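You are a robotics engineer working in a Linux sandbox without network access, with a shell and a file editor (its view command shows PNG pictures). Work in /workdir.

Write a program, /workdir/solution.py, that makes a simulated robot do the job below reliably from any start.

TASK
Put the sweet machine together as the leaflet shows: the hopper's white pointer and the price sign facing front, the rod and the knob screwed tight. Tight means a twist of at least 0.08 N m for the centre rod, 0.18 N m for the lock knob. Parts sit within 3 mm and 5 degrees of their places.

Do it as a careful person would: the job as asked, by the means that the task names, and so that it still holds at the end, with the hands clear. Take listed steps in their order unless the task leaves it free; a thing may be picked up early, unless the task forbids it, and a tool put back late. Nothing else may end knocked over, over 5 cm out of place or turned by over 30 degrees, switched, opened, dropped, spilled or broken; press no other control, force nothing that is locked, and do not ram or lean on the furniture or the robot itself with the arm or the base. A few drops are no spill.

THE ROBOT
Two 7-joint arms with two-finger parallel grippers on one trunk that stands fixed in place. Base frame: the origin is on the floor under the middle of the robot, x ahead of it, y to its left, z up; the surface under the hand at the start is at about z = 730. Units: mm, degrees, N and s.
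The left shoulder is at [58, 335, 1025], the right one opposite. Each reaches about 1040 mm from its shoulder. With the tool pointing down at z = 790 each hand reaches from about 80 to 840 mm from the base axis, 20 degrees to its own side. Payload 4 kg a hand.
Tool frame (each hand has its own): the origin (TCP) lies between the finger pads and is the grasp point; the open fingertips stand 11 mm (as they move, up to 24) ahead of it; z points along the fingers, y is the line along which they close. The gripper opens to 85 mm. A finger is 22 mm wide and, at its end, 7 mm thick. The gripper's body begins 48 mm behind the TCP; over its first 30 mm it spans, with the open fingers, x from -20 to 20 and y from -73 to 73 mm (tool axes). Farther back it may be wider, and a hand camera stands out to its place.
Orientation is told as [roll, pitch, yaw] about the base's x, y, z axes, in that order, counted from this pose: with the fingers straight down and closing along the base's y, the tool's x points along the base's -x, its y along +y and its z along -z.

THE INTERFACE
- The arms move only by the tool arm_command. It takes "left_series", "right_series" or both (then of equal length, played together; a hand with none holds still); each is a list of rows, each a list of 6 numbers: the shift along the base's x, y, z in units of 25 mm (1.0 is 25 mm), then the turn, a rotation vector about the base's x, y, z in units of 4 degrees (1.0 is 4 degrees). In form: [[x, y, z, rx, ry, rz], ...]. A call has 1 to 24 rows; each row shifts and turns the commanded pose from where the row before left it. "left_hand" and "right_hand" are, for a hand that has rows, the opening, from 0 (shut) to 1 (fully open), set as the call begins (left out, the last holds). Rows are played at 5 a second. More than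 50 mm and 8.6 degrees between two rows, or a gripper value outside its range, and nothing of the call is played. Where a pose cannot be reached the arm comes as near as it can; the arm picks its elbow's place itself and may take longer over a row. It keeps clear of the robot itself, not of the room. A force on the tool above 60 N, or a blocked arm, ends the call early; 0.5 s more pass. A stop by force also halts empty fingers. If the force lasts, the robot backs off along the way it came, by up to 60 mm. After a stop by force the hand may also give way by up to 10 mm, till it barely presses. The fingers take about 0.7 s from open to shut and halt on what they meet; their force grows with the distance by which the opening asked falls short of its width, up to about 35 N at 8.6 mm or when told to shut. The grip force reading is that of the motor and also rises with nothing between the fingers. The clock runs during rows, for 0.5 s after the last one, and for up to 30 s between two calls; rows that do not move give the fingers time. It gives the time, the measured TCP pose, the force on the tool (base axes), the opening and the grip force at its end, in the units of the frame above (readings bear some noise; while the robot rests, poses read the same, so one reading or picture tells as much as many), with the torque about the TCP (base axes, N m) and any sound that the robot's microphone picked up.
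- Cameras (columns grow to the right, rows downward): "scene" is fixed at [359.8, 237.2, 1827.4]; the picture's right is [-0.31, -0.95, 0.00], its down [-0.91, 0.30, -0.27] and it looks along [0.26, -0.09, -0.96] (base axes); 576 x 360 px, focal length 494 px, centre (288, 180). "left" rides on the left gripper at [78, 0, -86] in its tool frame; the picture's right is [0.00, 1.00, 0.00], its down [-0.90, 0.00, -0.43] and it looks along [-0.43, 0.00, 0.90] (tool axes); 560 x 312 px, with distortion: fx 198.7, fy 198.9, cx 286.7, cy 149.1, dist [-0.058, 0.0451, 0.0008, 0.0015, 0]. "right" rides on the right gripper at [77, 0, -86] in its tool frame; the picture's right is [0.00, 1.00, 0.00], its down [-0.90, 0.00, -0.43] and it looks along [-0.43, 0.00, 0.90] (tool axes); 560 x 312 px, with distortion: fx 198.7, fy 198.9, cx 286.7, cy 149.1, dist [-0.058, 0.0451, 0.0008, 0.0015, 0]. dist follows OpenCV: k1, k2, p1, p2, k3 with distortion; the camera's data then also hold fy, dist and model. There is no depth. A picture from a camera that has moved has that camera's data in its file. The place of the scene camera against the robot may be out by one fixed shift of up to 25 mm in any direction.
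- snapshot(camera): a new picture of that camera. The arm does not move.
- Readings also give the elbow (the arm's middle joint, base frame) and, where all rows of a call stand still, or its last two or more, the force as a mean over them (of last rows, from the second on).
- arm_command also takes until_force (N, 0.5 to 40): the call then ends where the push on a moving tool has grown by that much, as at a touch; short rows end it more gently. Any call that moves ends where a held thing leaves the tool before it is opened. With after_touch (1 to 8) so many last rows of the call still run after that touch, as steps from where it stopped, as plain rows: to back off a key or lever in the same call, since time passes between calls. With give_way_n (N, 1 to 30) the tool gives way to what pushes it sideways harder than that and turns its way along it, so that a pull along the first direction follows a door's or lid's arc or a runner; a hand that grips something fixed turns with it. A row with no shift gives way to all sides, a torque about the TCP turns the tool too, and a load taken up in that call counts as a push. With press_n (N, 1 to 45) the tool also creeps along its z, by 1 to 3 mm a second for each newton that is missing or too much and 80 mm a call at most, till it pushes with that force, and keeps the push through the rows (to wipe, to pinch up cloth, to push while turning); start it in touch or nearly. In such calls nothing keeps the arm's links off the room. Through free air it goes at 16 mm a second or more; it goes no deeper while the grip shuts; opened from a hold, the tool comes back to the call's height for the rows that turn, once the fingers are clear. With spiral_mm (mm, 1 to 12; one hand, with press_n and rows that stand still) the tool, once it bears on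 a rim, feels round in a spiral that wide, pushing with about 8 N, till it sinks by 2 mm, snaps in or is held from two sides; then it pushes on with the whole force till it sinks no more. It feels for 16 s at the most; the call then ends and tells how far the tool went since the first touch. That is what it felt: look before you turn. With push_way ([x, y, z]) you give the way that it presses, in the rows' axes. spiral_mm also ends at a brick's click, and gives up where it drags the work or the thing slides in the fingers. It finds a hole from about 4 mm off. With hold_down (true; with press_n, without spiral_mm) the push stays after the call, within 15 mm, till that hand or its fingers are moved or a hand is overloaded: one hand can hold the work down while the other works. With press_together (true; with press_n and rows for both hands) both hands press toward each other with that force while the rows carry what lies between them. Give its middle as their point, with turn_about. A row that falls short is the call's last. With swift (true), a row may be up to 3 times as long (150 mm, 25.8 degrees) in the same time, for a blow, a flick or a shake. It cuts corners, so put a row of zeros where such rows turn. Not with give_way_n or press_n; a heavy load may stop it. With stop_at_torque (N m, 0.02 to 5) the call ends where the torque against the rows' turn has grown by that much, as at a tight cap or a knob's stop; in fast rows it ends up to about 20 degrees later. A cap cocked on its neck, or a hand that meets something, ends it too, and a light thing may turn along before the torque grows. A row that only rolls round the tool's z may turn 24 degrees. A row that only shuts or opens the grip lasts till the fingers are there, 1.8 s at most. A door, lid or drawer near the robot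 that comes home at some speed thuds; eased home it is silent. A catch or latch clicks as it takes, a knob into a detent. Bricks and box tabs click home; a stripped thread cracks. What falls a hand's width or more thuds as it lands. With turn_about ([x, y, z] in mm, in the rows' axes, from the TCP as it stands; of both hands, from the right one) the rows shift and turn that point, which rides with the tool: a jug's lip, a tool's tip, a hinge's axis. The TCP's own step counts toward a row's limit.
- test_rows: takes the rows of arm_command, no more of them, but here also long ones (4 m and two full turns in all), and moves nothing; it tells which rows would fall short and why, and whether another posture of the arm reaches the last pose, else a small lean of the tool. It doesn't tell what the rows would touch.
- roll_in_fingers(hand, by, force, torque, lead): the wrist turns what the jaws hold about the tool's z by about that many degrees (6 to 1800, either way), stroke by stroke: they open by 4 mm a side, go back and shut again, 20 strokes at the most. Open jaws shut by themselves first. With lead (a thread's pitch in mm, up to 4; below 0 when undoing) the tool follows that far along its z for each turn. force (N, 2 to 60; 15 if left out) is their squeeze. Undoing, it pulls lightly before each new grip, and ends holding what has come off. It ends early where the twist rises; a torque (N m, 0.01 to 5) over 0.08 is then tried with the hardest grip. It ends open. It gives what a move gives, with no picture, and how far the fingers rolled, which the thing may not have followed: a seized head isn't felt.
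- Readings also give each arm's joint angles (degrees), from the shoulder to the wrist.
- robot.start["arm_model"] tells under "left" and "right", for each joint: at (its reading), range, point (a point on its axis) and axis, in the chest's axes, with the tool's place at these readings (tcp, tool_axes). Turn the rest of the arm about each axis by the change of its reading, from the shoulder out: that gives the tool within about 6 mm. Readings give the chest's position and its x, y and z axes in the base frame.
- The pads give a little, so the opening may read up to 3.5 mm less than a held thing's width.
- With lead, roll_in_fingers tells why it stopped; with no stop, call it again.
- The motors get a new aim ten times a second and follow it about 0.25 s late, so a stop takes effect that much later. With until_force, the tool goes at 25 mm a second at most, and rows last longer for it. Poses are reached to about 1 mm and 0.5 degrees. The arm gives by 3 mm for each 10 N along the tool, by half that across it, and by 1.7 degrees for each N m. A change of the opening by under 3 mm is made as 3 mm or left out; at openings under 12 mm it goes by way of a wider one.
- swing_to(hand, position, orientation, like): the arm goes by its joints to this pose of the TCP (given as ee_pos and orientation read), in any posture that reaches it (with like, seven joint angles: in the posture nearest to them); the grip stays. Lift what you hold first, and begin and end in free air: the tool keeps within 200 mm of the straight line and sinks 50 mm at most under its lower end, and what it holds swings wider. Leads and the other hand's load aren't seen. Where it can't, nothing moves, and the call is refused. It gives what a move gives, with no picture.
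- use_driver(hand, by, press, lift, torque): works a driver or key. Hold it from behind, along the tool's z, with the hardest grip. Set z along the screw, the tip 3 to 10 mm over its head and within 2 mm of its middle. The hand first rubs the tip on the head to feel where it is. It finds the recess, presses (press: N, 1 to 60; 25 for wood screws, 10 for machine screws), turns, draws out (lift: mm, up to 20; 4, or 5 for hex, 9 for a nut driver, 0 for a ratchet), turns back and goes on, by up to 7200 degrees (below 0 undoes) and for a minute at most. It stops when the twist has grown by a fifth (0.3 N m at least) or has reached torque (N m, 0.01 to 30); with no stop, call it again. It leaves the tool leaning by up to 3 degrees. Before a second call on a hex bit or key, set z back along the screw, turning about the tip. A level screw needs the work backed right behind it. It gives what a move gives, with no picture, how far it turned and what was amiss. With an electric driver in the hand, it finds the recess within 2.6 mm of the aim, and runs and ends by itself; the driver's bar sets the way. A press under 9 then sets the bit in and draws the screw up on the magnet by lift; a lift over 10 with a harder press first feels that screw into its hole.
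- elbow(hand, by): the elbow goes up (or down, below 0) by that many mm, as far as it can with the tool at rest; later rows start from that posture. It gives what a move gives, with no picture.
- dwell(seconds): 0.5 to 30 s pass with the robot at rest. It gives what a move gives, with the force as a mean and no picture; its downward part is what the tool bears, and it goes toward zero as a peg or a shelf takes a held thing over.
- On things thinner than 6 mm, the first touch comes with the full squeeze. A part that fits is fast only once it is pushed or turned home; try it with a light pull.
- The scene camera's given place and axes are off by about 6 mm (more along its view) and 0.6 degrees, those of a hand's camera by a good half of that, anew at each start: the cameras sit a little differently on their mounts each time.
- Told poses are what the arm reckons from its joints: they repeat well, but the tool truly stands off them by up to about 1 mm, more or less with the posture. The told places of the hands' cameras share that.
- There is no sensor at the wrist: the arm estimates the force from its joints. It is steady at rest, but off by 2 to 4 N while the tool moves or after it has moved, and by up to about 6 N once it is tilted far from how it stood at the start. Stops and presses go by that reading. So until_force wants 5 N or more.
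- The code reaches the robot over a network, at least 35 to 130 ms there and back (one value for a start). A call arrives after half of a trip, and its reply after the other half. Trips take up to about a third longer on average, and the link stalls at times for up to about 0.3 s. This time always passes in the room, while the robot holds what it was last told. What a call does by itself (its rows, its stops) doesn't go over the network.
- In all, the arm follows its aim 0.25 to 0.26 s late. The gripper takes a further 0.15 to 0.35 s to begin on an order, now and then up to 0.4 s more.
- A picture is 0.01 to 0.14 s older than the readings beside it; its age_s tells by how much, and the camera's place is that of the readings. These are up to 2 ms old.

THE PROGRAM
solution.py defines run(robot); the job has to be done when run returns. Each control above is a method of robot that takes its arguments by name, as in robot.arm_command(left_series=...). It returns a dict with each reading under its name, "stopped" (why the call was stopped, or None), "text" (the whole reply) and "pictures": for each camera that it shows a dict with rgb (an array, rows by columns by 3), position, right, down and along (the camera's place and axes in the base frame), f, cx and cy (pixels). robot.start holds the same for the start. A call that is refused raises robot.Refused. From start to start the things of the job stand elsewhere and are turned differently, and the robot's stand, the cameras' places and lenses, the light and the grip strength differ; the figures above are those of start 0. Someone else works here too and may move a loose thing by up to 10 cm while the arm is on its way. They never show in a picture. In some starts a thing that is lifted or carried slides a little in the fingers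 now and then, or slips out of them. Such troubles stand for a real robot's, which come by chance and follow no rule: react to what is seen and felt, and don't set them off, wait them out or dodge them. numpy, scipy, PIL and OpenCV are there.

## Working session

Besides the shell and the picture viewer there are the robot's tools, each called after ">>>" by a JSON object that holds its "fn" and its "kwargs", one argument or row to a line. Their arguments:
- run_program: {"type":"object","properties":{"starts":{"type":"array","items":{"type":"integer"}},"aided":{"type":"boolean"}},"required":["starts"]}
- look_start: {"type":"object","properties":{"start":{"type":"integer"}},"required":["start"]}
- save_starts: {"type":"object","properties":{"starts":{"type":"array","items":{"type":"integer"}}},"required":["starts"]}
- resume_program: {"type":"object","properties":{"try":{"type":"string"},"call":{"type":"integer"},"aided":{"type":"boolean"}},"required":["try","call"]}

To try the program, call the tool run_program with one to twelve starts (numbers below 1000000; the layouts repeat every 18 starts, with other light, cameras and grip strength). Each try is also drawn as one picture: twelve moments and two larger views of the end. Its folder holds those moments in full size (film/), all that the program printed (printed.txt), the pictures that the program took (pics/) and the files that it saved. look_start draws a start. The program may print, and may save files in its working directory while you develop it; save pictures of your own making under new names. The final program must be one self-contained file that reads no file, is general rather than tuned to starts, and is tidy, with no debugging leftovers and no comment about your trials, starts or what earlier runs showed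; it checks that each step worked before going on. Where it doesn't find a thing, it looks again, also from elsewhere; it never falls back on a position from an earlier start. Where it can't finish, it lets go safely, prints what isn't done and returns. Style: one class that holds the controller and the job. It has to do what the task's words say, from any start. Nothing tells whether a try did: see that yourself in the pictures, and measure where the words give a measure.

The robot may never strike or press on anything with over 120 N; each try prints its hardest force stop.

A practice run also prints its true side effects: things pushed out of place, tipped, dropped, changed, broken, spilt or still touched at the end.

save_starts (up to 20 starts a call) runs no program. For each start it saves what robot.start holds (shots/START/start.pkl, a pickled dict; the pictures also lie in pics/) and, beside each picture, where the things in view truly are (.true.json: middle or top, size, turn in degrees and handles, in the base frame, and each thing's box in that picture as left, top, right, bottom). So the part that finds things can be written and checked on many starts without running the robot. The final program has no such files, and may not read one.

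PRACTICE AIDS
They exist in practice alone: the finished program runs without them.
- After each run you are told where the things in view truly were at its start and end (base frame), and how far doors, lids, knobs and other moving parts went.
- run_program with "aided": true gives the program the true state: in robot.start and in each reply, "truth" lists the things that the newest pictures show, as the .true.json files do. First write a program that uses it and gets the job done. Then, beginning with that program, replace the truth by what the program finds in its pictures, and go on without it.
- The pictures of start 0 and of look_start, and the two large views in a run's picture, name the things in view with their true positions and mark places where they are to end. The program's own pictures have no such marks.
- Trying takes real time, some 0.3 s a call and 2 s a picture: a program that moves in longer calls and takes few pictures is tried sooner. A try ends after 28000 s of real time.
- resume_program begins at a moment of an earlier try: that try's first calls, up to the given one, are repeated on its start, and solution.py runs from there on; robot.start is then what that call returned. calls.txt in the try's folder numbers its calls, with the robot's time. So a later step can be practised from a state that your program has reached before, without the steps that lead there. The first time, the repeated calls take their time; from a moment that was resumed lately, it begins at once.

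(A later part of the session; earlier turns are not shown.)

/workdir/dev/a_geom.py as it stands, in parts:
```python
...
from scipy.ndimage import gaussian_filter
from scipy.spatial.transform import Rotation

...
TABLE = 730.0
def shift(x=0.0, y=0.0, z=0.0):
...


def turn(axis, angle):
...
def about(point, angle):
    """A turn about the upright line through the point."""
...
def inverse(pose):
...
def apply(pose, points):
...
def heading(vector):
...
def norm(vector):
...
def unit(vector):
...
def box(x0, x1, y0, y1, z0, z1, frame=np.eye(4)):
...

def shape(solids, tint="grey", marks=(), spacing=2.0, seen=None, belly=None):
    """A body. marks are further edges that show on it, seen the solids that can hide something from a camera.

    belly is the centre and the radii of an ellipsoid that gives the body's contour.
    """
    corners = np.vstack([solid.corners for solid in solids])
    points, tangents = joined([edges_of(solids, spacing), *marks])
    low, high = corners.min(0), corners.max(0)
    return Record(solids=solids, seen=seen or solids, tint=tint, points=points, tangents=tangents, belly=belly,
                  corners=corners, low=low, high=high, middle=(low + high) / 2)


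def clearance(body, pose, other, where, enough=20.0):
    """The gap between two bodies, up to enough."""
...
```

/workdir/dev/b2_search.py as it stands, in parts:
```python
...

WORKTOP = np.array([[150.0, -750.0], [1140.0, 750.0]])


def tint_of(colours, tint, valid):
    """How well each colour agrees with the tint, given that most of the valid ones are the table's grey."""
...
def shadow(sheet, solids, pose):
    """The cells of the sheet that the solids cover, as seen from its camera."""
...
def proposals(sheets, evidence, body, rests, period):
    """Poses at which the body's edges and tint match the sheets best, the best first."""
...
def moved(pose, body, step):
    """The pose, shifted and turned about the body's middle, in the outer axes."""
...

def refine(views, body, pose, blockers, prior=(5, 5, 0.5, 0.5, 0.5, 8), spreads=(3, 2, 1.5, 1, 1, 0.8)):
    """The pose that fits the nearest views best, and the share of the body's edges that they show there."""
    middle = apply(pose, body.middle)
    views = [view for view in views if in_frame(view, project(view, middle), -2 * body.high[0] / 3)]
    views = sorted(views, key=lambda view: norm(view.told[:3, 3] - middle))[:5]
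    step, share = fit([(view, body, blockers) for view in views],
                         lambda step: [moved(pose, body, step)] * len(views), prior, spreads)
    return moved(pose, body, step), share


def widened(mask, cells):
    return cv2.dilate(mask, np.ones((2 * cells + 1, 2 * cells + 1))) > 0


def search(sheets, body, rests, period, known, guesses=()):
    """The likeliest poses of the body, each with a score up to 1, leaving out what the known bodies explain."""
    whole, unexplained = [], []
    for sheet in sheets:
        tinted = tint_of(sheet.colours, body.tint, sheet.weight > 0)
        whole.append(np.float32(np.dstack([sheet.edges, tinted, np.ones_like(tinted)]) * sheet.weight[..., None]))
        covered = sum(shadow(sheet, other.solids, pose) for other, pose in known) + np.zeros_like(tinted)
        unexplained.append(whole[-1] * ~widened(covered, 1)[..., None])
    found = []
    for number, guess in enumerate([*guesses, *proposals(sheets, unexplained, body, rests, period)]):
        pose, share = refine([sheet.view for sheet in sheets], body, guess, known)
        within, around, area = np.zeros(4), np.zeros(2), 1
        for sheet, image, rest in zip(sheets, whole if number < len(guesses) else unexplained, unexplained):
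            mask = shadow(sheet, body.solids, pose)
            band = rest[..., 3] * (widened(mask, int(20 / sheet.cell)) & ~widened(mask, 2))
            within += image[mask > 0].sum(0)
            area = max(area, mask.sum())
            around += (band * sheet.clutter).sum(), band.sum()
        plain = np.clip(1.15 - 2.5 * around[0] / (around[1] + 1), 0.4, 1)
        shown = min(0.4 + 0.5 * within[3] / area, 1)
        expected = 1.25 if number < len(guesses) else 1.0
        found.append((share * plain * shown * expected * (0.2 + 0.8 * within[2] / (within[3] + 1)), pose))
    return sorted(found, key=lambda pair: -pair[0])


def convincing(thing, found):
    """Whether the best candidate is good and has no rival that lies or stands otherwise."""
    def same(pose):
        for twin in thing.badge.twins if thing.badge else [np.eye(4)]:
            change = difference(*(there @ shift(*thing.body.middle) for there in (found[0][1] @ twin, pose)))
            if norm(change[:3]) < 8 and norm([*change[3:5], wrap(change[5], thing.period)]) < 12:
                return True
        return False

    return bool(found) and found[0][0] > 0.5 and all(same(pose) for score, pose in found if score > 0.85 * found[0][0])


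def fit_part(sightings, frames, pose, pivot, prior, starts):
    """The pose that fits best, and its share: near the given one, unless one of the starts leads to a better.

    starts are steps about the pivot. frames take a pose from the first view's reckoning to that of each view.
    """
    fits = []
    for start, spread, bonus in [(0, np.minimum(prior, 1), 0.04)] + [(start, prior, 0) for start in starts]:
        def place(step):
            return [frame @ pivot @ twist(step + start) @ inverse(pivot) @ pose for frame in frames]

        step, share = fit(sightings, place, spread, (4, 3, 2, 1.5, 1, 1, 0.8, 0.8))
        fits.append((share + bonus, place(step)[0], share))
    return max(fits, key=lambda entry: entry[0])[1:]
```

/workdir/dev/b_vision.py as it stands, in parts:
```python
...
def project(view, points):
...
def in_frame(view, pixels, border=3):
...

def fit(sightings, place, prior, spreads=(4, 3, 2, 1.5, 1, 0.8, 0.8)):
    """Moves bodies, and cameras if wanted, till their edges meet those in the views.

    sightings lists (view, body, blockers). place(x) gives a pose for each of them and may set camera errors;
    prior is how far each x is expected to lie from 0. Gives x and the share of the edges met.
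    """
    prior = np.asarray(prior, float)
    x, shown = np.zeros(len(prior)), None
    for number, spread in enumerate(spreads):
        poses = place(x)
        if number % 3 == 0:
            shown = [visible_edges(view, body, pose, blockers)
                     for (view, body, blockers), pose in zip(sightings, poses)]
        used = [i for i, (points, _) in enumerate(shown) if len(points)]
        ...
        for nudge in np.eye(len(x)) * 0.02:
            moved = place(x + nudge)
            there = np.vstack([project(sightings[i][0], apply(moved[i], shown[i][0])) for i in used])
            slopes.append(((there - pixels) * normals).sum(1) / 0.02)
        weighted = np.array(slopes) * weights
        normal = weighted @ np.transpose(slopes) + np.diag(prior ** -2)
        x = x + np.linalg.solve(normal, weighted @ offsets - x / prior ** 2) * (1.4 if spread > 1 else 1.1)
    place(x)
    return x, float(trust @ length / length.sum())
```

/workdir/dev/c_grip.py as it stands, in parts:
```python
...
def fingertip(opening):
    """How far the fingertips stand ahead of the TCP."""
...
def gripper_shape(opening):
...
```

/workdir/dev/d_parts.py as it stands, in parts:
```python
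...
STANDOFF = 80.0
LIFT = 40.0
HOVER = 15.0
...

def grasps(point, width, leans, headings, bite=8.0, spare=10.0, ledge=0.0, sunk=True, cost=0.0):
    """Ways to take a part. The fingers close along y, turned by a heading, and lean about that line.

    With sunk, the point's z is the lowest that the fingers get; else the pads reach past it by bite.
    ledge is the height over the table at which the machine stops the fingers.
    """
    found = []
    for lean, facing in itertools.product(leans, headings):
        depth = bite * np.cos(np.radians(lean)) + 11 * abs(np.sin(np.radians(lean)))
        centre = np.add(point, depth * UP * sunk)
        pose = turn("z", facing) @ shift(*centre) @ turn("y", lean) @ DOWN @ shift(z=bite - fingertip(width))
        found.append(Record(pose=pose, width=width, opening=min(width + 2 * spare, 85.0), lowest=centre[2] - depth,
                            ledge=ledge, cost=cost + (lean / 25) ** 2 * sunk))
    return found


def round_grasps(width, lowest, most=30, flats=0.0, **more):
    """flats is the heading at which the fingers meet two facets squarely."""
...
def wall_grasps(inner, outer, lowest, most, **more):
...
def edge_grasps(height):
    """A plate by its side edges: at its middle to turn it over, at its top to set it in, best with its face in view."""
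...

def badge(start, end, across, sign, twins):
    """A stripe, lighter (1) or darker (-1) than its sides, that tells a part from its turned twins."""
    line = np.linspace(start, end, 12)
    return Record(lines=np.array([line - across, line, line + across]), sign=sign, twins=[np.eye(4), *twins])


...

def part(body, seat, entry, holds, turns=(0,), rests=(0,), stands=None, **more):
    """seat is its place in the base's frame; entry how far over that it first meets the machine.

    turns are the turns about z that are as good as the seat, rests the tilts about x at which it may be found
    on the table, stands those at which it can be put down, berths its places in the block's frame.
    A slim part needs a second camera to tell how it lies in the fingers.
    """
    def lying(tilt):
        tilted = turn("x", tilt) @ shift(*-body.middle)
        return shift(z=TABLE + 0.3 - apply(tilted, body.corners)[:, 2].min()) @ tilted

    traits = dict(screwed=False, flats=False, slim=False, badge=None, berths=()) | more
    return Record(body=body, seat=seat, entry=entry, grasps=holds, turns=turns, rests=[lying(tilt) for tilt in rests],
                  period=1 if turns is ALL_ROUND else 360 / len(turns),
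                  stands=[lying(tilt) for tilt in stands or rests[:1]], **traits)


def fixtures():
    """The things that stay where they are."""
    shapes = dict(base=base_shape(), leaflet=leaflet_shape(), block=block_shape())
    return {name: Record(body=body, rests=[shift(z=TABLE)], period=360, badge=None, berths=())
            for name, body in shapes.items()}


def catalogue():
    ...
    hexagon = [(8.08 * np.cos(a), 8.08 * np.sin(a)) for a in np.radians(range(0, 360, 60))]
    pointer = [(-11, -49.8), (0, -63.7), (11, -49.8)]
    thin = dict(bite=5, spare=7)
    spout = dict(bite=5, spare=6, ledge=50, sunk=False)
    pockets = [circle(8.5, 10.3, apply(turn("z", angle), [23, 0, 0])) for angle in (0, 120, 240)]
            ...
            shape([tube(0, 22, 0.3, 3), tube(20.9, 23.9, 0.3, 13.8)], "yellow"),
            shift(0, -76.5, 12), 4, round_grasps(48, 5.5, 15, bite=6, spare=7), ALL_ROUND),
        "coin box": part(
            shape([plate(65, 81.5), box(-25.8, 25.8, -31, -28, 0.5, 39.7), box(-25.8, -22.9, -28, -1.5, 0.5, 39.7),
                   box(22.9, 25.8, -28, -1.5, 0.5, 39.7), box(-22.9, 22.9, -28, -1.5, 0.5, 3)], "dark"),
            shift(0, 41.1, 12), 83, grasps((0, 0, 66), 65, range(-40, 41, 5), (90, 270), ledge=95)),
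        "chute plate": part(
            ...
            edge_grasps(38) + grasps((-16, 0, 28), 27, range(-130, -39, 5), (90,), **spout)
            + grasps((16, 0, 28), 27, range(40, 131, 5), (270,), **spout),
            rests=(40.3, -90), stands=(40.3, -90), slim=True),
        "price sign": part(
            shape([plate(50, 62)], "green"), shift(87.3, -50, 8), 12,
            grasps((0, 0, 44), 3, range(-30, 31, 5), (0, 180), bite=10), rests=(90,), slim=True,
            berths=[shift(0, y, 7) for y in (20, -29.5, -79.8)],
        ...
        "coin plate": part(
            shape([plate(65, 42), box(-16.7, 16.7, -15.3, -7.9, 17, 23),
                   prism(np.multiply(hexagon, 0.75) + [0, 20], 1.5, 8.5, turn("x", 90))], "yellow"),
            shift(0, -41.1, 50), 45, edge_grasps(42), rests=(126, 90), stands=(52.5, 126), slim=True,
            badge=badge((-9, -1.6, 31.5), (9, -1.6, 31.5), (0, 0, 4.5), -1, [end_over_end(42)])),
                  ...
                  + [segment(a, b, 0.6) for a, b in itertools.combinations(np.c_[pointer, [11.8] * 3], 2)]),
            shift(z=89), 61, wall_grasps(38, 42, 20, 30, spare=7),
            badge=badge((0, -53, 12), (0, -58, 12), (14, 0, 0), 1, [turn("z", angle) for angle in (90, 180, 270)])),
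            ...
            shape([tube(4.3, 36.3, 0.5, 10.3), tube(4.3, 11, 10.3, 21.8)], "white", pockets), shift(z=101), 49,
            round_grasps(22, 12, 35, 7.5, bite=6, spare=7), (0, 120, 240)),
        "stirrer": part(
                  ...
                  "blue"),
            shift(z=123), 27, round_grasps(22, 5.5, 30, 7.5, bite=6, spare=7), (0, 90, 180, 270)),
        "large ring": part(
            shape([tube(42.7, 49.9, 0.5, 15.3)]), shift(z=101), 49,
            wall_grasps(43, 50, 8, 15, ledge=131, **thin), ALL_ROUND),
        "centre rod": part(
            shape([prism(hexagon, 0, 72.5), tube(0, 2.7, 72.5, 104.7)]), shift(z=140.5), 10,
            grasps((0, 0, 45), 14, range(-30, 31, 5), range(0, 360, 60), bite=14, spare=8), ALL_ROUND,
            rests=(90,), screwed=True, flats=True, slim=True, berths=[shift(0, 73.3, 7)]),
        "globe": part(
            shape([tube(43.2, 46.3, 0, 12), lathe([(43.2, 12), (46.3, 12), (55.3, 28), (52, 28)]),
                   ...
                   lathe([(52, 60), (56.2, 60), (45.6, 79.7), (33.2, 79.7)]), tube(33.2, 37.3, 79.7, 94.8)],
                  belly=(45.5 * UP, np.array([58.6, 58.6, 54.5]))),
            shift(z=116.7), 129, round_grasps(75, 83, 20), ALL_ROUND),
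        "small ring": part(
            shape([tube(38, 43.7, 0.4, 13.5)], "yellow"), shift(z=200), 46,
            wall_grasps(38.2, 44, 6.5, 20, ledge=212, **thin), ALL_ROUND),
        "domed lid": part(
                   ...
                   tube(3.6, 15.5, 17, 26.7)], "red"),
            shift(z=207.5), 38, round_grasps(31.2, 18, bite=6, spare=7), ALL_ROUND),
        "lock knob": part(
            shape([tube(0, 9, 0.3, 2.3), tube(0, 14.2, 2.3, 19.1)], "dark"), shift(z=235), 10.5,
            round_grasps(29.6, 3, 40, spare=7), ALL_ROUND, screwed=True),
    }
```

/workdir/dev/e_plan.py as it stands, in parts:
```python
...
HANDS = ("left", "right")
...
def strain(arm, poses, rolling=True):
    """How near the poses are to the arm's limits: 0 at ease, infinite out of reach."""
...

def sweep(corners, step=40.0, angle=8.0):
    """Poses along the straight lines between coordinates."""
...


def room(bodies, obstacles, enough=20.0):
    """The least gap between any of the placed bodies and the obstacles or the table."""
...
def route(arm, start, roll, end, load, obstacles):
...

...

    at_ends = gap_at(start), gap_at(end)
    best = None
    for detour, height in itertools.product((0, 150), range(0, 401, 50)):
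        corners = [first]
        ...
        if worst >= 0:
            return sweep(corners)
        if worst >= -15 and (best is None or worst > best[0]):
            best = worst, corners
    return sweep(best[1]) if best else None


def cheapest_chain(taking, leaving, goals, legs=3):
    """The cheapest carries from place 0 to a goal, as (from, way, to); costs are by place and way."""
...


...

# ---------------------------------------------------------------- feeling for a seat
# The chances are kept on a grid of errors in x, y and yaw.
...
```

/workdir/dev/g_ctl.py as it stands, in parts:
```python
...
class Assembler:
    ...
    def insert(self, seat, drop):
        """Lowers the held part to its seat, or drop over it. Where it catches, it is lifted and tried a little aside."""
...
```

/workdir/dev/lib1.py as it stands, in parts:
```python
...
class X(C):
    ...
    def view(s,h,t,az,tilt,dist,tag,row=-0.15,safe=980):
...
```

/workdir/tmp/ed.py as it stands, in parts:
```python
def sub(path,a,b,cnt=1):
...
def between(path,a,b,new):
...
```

View /workdir/tmp/m.png

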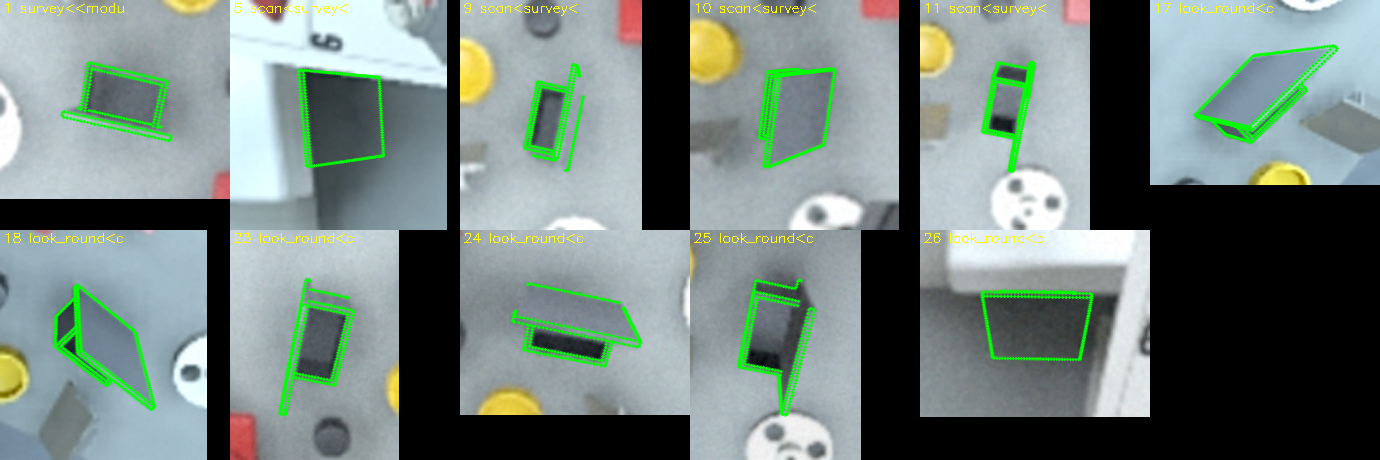

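```bash
cd /workdir && rm -rf dev_bak2 && cp -r dev dev_bak2 && cat tmp/ed.py && cat > tmp/e1.py <<'E'
import sys; sys.path.insert(0,'tmp'); from ed import *
p='dev/b_vision.py'
sub(p,'def fit(sightings, place, prior, spreads=(4, 3, 2, 1.5, 1, 0.8, 0.8)):','def fit(sightings, place, prior, spreads):')
sub(p,'''    return x, float(trust @ length / length.sum())''','''    few = 0.02 * len(sightings[0][1].points)
    return x, float(trust @ length / (length.sum() + few * doubtful))''')
sub(p,'def fit(sightings, place, prior, spreads):','def fit(sightings, place, prior, spreads, doubtful=False):')
sub(p,'''Gives x and the share of the edges met.
''','''Gives x and the share of the edges met, which with
    doubtful is marked down where few edges are in sight.
''')
sub(p,'few = 0.02','few = 0.04')

p='dev/b2_search.py'
sub(p,'''WORKTOP = np.array([[150.0, -750.0], [1140.0, 750.0]])
''','''WORKTOP = np.array([[150.0, -750.0], [1140.0, 750.0]])
RESTING = (5, 5, 0.5, 0.6, 0.6, 7)
PERCHED = (5, 5, 3, 4, 4, 7)
''')
between(p,'def refine(','def widened(','''def refine(views, body, pose, blockers, prior, spreads=(3, 2, 1.5, 1, 1, 0.8), doubtful=False):
    """The pose that fits the nearest views best, and the share of the body's edges that they show there."""
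    middle = apply(pose, body.middle)
    views = [view for view in views if in_frame(view, project(view, middle), -2 * body.high[0] / 3)]
    views = sorted(views, key=lambda view: norm(view.told[:3, 3] - middle))[:5]
    step, share = fit([(view, body, blockers) for view in views],
                      lambda step: [moved(pose, body, step)] * len(views), prior, spreads, doubtful)
    return moved(pose, body, step), share


''')
between(p,'def search(','def convincing(','''def lying(body, tilted, height=0.0):
    """The tilted body, with its middle over the origin and its lowest corner that high over the table."""
    pose = tilted @ shift(*-body.middle)
    return shift(z=TABLE + 0.3 + height - apply(pose, body.corners)[:, 2].min()) @ pose


def perches(body, rests):
    """The rests, raised onto something or leaning on it."""
    ways = [("x", 0, 9), ("x", 0, 18)] + [(axis, side * angle, height) for axis in "xy" for side in (-1, 1)
                                          for angle, height in ((12, 0), (12, 12), (26, 0), (48, 0))]
    return [lying(body, turn(axis, angle) @ shift(*-rest[:3, 3]) @ rest, height)
            for rest in rests for axis, angle, height in ways]


def alike(pose, other):
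    """Whether two poses have the same side up at the same height."""
    return norm((pose[2] - other[2]) * [1, 1, 1, 0.03]) < 0.1


def search(sheets, thing, known, guesses, fallen):
    """The likeliest poses of the thing, each with a score up to 1, leaving out what the known bodies explain.

    guesses are (weight, pose). A fallen thing may lie on any side, or on something else.
    """
    body, whole, unexplained = thing.body, [], []
    for sheet in sheets:
        tinted = tint_of(sheet.colours, body.tint, sheet.weight > 0)
        whole.append(np.float32(np.dstack([sheet.edges, tinted, np.ones_like(tinted)]) * sheet.weight[..., None]))
        covered = sum(shadow(sheet, other.solids, pose) for other, pose in known) + np.zeros_like(tinted)
        unexplained.append(whole[-1] * ~widened(covered, 1)[..., None])

    def rated(weight, guess, evidence, prior):
        pose, share = refine([sheet.view for sheet in sheets], body, guess, known, prior, doubtful=True)
        within, around, area = np.zeros(4), np.zeros(2), 1
        for sheet, image, rest in zip(sheets, evidence, unexplained):
            mask = shadow(sheet, body.solids, pose)
            band = rest[..., 3] * (widened(mask, int(20 / sheet.cell)) & ~widened(mask, 2))
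            within += image[mask > 0].sum(0)
            area = max(area, mask.sum())
            around += (band * sheet.clutter).sum(), band.sum()
        plain = np.clip(1.15 - 2.5 * around[0] / (around[1] + 1), 0.4, 1)
        shown = min(0.4 + 0.5 * within[3] / area, 1)
        tinted = 0.2 + 0.8 * within[2] / (within[3] + 1)
        solid = 1.0 if room([(body, pose)], known, 0.0) > -3 else 0.5
        return weight * share / body.clarity * plain * shown * tinted * solid, pose

    def tried(weight, rests, evidence, prior):
        return [rated(weight, guess, evidence, prior) for guess in proposals(sheets, evidence, body, rests, thing.period)]

    found = [rated(weight, guess, whole, RESTING) for weight, guess in guesses]
    found += tried(1.0, thing.rests, unexplained, RESTING)
    if fallen:
        found += tried(0.95, thing.tumbles, unexplained, RESTING)
    if fallen and max(score for score, _ in found) < 0.55:
        found += tried(0.88, perches(body, thing.rests + thing.tumbles), whole, PERCHED)
    return found


''')
sub(p,"return bool(found) and found[0][0] > 0.5 and","return bool(found) and found[0][0] > 0.47 and")
sub(p,"for start, spread, bonus in [(0, np.minimum(prior, 1), 0.04)]","for start, spread, bonus in [(0, np.minimum(prior, 1), 0.05)]")

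p='dev/a_geom.py'
sub(p,'spacing=2.0, seen=None, belly=None):','spacing=2.0, seen=None, belly=None, clarity=1.0):')
sub(p,'''    belly is the centre and the radii of an ellipsoid that gives the body's contour.
''','''    belly is the centre and the radii of an ellipsoid that gives the body's contour; clarity tells how well
    its edges stand out.
''')
sub(p,"corners=corners, low=low, high=high, middle=(low + high) / 2)","clarity=clarity, corners=corners, low=low, high=high, middle=(low + high) / 2)")

p='dev/d_parts.py'
sub(p,'''def badge(start''','''def spare_grasps(point, width, leans, headings=(90,), bite=5.0, frame=np.eye(4)):
    """Ways to pick up a part that lies on another side, or to take it from the other hand; not to set it in."""
    found = grasps(point, width, leans, headings, bite, 6.0, ledge=np.inf, sunk=False)
    return [Record(**vars(grasp) | dict(pose=frame @ grasp.pose @ turn("z", roll))) for grasp in found for roll in (0, 180)]


def from_below(width, reach, leans=(180,)):
    """A round part by its underside, the fingertips reaching that far up."""
    return spare_grasps((0, 0, 0), width, leans, range(0, 180, 15), reach)


def flat_grasps(width, height):
    """A plate that lies flat, by two edges, with the fingertips on what it lies on."""
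    across = shift(z=height / 2) @ turn("y", 90)
    return [grasp for z in (11, height - 11) for grasp in spare_grasps((0, 0, z), width, (-90, 90), bite=1.8)] + [
        grasp for z in (-13, 13) for grasp in spare_grasps((0, 0, z), height, (-90, 90), bite=1.8, frame=across)]


def badge(start''')
between(p,'def part(','def fixtures(','''def part(body, seat, entry, holds, turns=(0,), rests=(0,), tumbles=(), stands=None, **more):
    """seat is its place in the base's frame; entry how far over that it first meets the machine.

    turns are the turns about z that are as good as the seat. rests are the tilts about x, some after a turn
    about z, at which it lies on the table; tumbles those after a fall, stands those at which it can be put down.
    berths are its places in the block's frame, host the part that centres it.
    A slim part needs a second camera to tell how it lies in the fingers.
    """
    def poses(tilts):
        return [lying(body, turn("x", np.sum(np.atleast_1d(tilt)[:1])) @ turn("z", np.sum(np.atleast_1d(tilt)[1:])))
                for tilt in tilts]

    traits = dict(screwed=False, flats=False, slim=False, badge=None, berths=(), host=None) | more
    return Record(body=body, seat=seat, entry=entry, grasps=holds, turns=turns, rests=poses(rests),
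                  tumbles=poses(tumbles), stands=poses(stands or rests[:1]),
                  period=1 if turns is ALL_ROUND else 360 / len(turns), **traits)


''')
sub(p,'''    def poses(tilts):
        return [lying(body, turn("x", np.sum(np.atleast_1d(tilt)[:1])) @ turn("z", np.sum(np.atleast_1d(tilt)[1:])))
                for tilt in tilts]
''','''    def poses(tilts):
        pairs = [tilt if isinstance(tilt, tuple) else (tilt, 0) for tilt in tilts]
        return [lying(body, turn("x", tilt) @ turn("z", spin)) for tilt, spin in pairs]
''')
sub(p,"rests=[shift(z=TABLE)], period=360,","rests=[shift(z=TABLE)], tumbles=[], period=360,")
sub(p,"round_grasps(48, 5.5, 15, bite=6, spare=7), ALL_ROUND),","round_grasps(48, 5.5, 15, bite=6, spare=7) + from_below(48, 9), ALL_ROUND,\n            tumbles=(180,)),")
sub(p,'''box(-22.9, 22.9, -28, -1.5, 0.5, 3)], "dark"),
            shift(0, 41.1, 12), 83, grasps((0, 0, 66), 65, range(-40, 41, 5), (90, 270), ledge=95)),''','''box(-22.9, 22.9, -28, -1.5, 0.5, 3)], "dark",
                  clarity=0.8),
            shift(0, 41.1, 12), 83,
            grasps((0, 0, 66), 65, range(-40, 41, 5), (90, 270), ledge=95)
            + spare_grasps((-19, 0, 22), 51.6, range(-135, -44, 15)) + spare_grasps((0, 0, 22), 65, range(45, 136, 15))
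            + spare_grasps((0, -14.7, 22), 32.5, (-105, -90, -75, 75, 90, 105), (0,), -8),
            tumbles=(90, -90, (90, 78), (90, -78))),''')
sub(p,'''(270,), **spout),
            rests=(40.3, -90), stands=(40.3, -90), slim=True),''','''(270,), **spout)
            + spare_grasps((0, 0, 9), 65, range(150, 211, 15)),
            rests=(40.3, -90), tumbles=(90, 174), stands=(40.3, -90), slim=True),''')
sub(p,"(0, 180), bite=10), rests=(90,), slim=True,","(0, 180), bite=10) + flat_grasps(50, 62), rests=(90,), slim=True,")
sub(p,"box(-16.7, 16.7, -15.3, -7.9, 17, 23)","box(-17, 17, -15, -7.5, 18.3, 22.7)")
sub(p,"np.multiply(hexagon, 0.75) + [0, 20], 1.5, 8.5,","np.multiply(hexagon, 0.75) + [0, 20.5], 1.5, 8,")
sub(p,"shift(0, -41.1, 50), 45, edge_grasps(42), rests=(126, 90), stands=(52.5, 126), slim=True,",
      "shift(0, -41.1, 50), 45, edge_grasps(42) + flat_grasps(65, 42) + spare_grasps((0, 0, 8), 65, (150, 165, 180)),\n            rests=(126, 90), tumbles=(-90,), stands=(52.5, 126), slim=True,")
sub(p,"wall_grasps(38, 42, 20, 30, spare=7),","wall_grasps(38, 42, 20, 30, spare=7) + from_below(20, 5.5), tumbles=(180,),")
sub(p,"bite=6, spare=7), (0, 120, 240)),","bite=6, spare=7) + from_below(72.6, 10), (0, 120, 240), tumbles=(180,)),")
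sub(p,"shift(z=123), 27, round_grasps(22, 5.5, 30, 7.5, bite=6, spare=7), (0, 90, 180, 270)),","shift(z=123), 27,\n            round_grasps(22, 5.5, 30, 7.5, bite=6, spare=7) + spare_grasps((0, 0, 2), 65.6, (180,), (0, 90)),\n            (0, 90, 180, 270), tumbles=(180,)),")
sub(p,"ledge=131, **thin), ALL_ROUND),",'ledge=131, **thin), ALL_ROUND, host="hopper"),')
sub(p,'''bite=14, spare=8), ALL_ROUND,
            rests=(90,), screwed''','''bite=14, spare=8)
            + [grasp for z in (14, 32, 58) for grasp in spare_grasps((0, 0, z), 15, (-110, -90, 90, 110), bite=3)],
            ALL_ROUND, rests=(90,), screwed''')
sub(p,'''np.array([58.6, 58.6, 54.5]))),
            shift(z=116.7), 129, round_grasps(75, 83, 20), ALL_ROUND),''','''np.array([58.6, 58.6, 54.5])), clarity=0.8),
            shift(z=116.7), 129,
            round_grasps(75, 83, 20) + spare_grasps((0, 44.7, 4), 4.5, range(120, 241, 30), range(0, 360, 30)),
            ALL_ROUND, tumbles=(180, 120), host="hopper"),''')
sub(p,"ledge=212, **thin), ALL_ROUND),",'ledge=212, **thin), ALL_ROUND, host="globe"),')
sub(p,"round_grasps(31.2, 18, bite=6, spare=7), ALL_ROUND),",'round_grasps(31.2, 18, bite=6, spare=7) + from_below(61, 5.3), ALL_ROUND,\n            tumbles=(180,), host="globe"),')
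sub(p,"round_grasps(29.6, 3, 40, spare=7), ALL_ROUND, screwed=True),","round_grasps(29.6, 3, 40, spare=7) + from_below(29.6, 14) + spare_grasps((0, 0, 8), 29.6, (-110, -90, 90, 110)),\n            ALL_ROUND, tumbles=(180, 90), screwed=True),")

p='dev/e_plan.py'
sub(p,'''            return sweep(corners)
        if worst >= -15''','''            return sweep(corners, step)
        if worst >= -15''')
sub(p,"    return sweep(best[1]) if best else None","    return sweep(best[1], step) if best else None")
sub(p,"    best = None\n    for detour","    best, step = None, 40.0 / len(load)\n    for detour")
sub(p,"def sweep(corners, step=40.0, angle=8.0):","def sweep(corners, step, angle=8.0):")
between(p,'def cheapest_chain(','# ---------------------------------------------------------------- feeling','''def cheapest_chain(taking, leaving, passing, goals, legs=4):
    """The cheapest carries from place 0 to a goal, each as (way of holding, place); no place means a hand-over.

    taking and leaving are costs by place and way, passing by the giver's and the taker's way.
    """
    holding, history, best = taking[0], [], (np.inf, None)
    for _ in range(legs):
        options = holding + leaving + 6.0
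        arrival, bringing = options.min(1), options.argmin(1)
        goal = goals[arrival[goals].argmin()]
        if arrival[goal] < best[0]:
            chain = [(bringing[goal], goal)]
            for sources, ways in history[::-1]:
                source = sources[chain[0][0]]
                chain.insert(0, (ways[source], source) if source < len(ways) else (source - len(ways), None))
            best = arrival[goal], chain
        if best[0] <= holding.min() + 12.0:
            break
        onward = np.vstack([arrival[:, None] + taking, holding[:, None] + passing])
        holding = onward.min(0)
        history.append((onward.argmin(0), bringing))
    return best[1]


def passing_costs(ways):
    """A first guess at the cost of each hand-over, and a number that is the same for hand-overs of like shape."""
    poses = np.array([grasp.pose for _, grasp in ways])
    pads = [np.array([apply(grasp.pose, (0, side * (grasp.width / 2 + 4), fingertip(grasp.width) - 10))
                      for _, grasp in ways]) for side in (-1, 1)]
    apart = np.min([cdist(a, b) for a in pads for b in pads], 0)
    angles = np.degrees(np.arccos(np.clip(poses[:, :3, 2] @ poses[:, :3, 2].T, -1, 1)))
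    left = np.array([hand == "left" for hand, _ in ways])
    possible = (left[:, None] != left) & (angles > 75) & (apart > 17)
    shapes = ([1.3, 2.1, 0.7, 0] @ np.linalg.inv(poses)) @ (poses @ [37, 59, 83, 1]).T * np.where(left, 1, -1)
    return np.where(possible, 20 + ((angles - 115) / 30) ** 2 + 60 / apart.clip(17), np.inf), shapes


def meeting(arms, body, ways, spots, obstacles):
    """The part's pose for a hand-over between two ways of holding it, if there is one."""
    for (_, staying), (_, moving) in itertools.permutations(ways):
        shut, wide = gripper_shape(round(staying.width)), gripper_shape(round(moving.opening))
        if any(clearance(shut, staying.pose, wide, moving.pose @ shift(z=-back), 3.0) < 2 for back in (0, 15, 35)):
            return None
    grasps_of = dict(ways)
    across = unit(grasps_of["right"].pose[:3, 2] - grasps_of["left"].pose[:3, 2])
    aligned = inverse(turn("z", heading(across) - 90) @ turn("x", np.degrees(np.arcsin(across[2])))) @ shift(*-body.middle)
    turns = [turn("z", yaw) @ turn("x", tilt) @ turn("y", roll) @ aligned
             for yaw in range(-60, 61, 20) for tilt in (-20, 0, 20) for roll in range(0, 360, 20)]
    places = [shift(*spot, TABLE + height) for spot in spots for height in (130, 190, 250, 310)]
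    poses = np.reshape(np.reshape(places, (-1, 1, 4, 4)) @ turns, (-1, 4, 4))
    costs = (poses[:, 2, 3] - TABLE) / 150
    for hand, grasp in ways:
        tools = poses @ grasp.pose
        costs += strain(arms[hand], tools) + strain(arms[hand], tools @ shift(z=-STANDOFF)) / 2
        costs += (1 + tools[:, 2, 2]) ** 2 + np.where(tools[:, 2, 3] - TABLE < 120 * (1.5 + tools[:, 2, 2]), np.inf, 0)
    for number in np.argsort(costs)[:200:4]:
        bodies = [(gripper_shape(85), poses[number] @ grasp.pose @ shift(z=-back))
                  for _, grasp in ways for back in (0, STANDOFF)] + [(body, poses[number])]
        if costs[number] < 9 and room(bodies, obstacles, 30.0) >= 30:
            return poses[number]
    return None


def reach_costs(arms, part, ways, tools, raised):
    """The costs of taking and of leaving the part, by place and way."""
    leaning = np.degrees(np.arccos(np.clip(-tools[..., 2, 2], -1, 1)))
    leaving = np.where(leaning > 54, np.inf, (leaning / 25) ** 2 + (leaning / 38) ** 6)
    taking = np.zeros_like(leaving)
    for hand in HANDS:
        own = np.isfinite(leaving) & [way[0] == hand for way in ways]
        leaving[own] += np.maximum(strain(arms[hand], tools[own]), strain(arms[hand], raised[own]))
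        taking[own] = strain(arms[hand], tools[own] @ shift(z=-STANDOFF)) / 2
    return taking + leaving, leaving


def plan(arms, part, pose, seat, spots, obstacles, held=None):
    """The next step of the best plan that brings the part to its seat, if need be by free spots and hand-overs.

    A step with a grasp is to take the part, from the other hand at a meeting; one without is to put it at a target.
    """
    ways = [(held.hand, held.grasp)] if held else []
    ways += [(hand, grasp) for hand in HANDS for grasp in part.grasps]
    facings = ALL_ROUND if len(part.turns) < len(ALL_ROUND) else (0,)
    places = [pose] + [seat @ turn("z", angle) for angle in part.turns]
    goals = np.arange(1, len(places))
    places += [shift(*spot) @ turn("z", angle) @ rest for spot in spots for angle in facings for rest in part.stands]
    tools = np.array(places)[:, None] @ np.array([grasp.pose for _, grasp in ways])
    drops = np.array([max(grasp.ledge + 1.5 - part.seat[2, 3] - grasp.lowest, 0) for _, grasp in ways])
    tools[goals, :, 2, 3] += np.minimum(drops, part.entry)
    canted = np.array([shift(z=abs(angle) / 3) @ tools[0] @ turn("x", angle) for angle in (0, -8, 8)])
    costs = np.where([way[0] == "left" for way in ways], *(strain(arms[hand], canted) for hand in HANDS))
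    cants = (costs + [[0], [9], [9]]).argmin(0) * np.isfinite(drops)
    tools[0] = canted[cants, range(len(ways))]
    raised = tools.copy()
    raised[..., 2, 3] += LIFT
    raised[goals, :, 2, 3] += part.entry + HOVER - LIFT - np.minimum(drops, part.entry)
    taking, leaving = reach_costs(arms, part, ways, tools, raised)
    if part.screwed:
        for (angle, most), hand in itertools.product(((-65, 4), (-35, np.inf), (35, np.inf), (65, 4)), HANDS):
            own = np.ix_(goals, [way[0] == hand for way in ways])
            turned = shift(z=6) @ about(seat[:3, 3], angle) @ tools[own]
            leaving[own] += np.minimum(strain(arms[hand], turned) / 2, most)
    leaving[goals] += np.where(np.isinf(drops), np.inf, [grasp.cost for _, grasp in ways])
    leaving[goals[-1] + 1:] += norm(np.array(places)[goals[-1] + 1:, None, :2, 3] - pose[:2, 3]) / 200
    taking[0] += 9 * (cants > 0)
    taking[goals], leaving[0] = np.inf, np.inf
    passing, shapes = passing_costs(ways)
    same = np.unique(np.round(tools[..., :3, 1:] @ [100, 37, 1] + 0.123, 1).reshape(-1, 3), axis=0,
                     return_inverse=True)[1].reshape(taking.shape)
    checked, meetings = set(), {}
    if held:
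        taking[0], taking[:, 0], passing[:, 0] = np.inf, np.inf, np.inf
        taking[0, 0], same[0, 0] = 0.0, -1
        checked.add(-1)
    while chain := cheapest_chain(taking, leaving, passing, goals):
        stops = [(0, chain[0][0]), chain[-1][::-1]]
        pairs = []
        for (way, place), (onward, _) in zip(chain, chain[1:]):
            stops += [(place, way), (place, onward)] * (place is not None)
            pairs += [(way, onward)] * (place is None and (way, onward) not in meetings)
        stops = [stop for stop in stops if same[stop] not in checked]
        if stops:
            grasp, tool = ways[stops[0][1]][1], tools[stops[0]]
            wide = gripper_shape(round(grasp.opening))
            gap = room([(wide, tool @ shift(z=-grasp.slack)), (wide, raised[stops[0]]), (wide, tool @ shift(z=-30)),
                        (gripper_shape(round(grasp.width)), tool @ shift(z=-grasp.slack)),
                        (gripper_shape(85), tool @ shift(z=-STANDOFF))], obstacles, 8.0)
            checked.add(same[stops[0]])
            for costs in (taking, leaving):
                costs[same == same[stops[0]]] += np.inf if gap < 1 else 3 * (1 - gap / 8) ** 2
        elif pairs:
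            meetings[pairs[0]] = meeting(arms, part.body, [ways[way] for way in pairs[0]], spots, obstacles)
            if meetings[pairs[0]] is None:
                passing[np.abs(shapes - shapes[pairs[0]]) < 1e-5] = np.inf
        elif not held:
            hand, grasp = ways[chain[0][0]]
            return Record(hand=hand, grasp=grasp, approach=inverse(pose) @ tools[0, chain[0][0]], legs=len(chain))
        elif chain[0][1] is None:
            hand, grasp = ways[chain[1][0]]
            return Record(hand=hand, grasp=grasp, approach=grasp.pose, meeting=meetings[0, chain[1][0]], legs=len(chain))
        else:
            return Record(grasp=None, target=places[chain[0][1]], final=len(chain) == 1, drop=drops[0], legs=len(chain))
    return None


''')
sub(p,"def reach_costs(arms, part, ways, tools, raised):","def reach_costs(arms, ways, tools, raised):")
sub(p,"reach_costs(arms, part, ways, tools, raised)","reach_costs(arms, ways, tools, raised)")
sub('dev/a_geom.py',"from scipy.spatial.transform","from scipy.spatial.distance import cdist\nfrom scipy.spatial.transform")
p='dev/d_parts.py'
sub(p,"ledge=ledge, cost=cost + (lean / 25) ** 2 * sunk))","ledge=ledge, slack=3.0 * (bite < 2), cost=(lean / 25) ** 2 * sunk))")
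sub(p,"ledge=0.0, sunk=True, cost=0.0):","ledge=0.0, sunk=True):")
sub(p,"    ledge is the height over the table at which the machine stops the fingers.\n","    ledge is the height over the table at which the machine stops the fingers. With a small bite they may\n    touch what lies under the part, by their slack.\n")
E
python tmp/e1.py
```

```text
def sub(path,a,b,cnt=1):
    s=open(path).read(); assert a in s,(path,a); open(path,'w').write(s.replace(a,b) if cnt==0 else s.replace(a,b,cnt))
def between(path,a,b,new):
    s=open(path).read(); i=s.index(a); j=s.index(b,i+1) if b else len(s); open(path,'w').write(s[:i]+new+s[j:])
```

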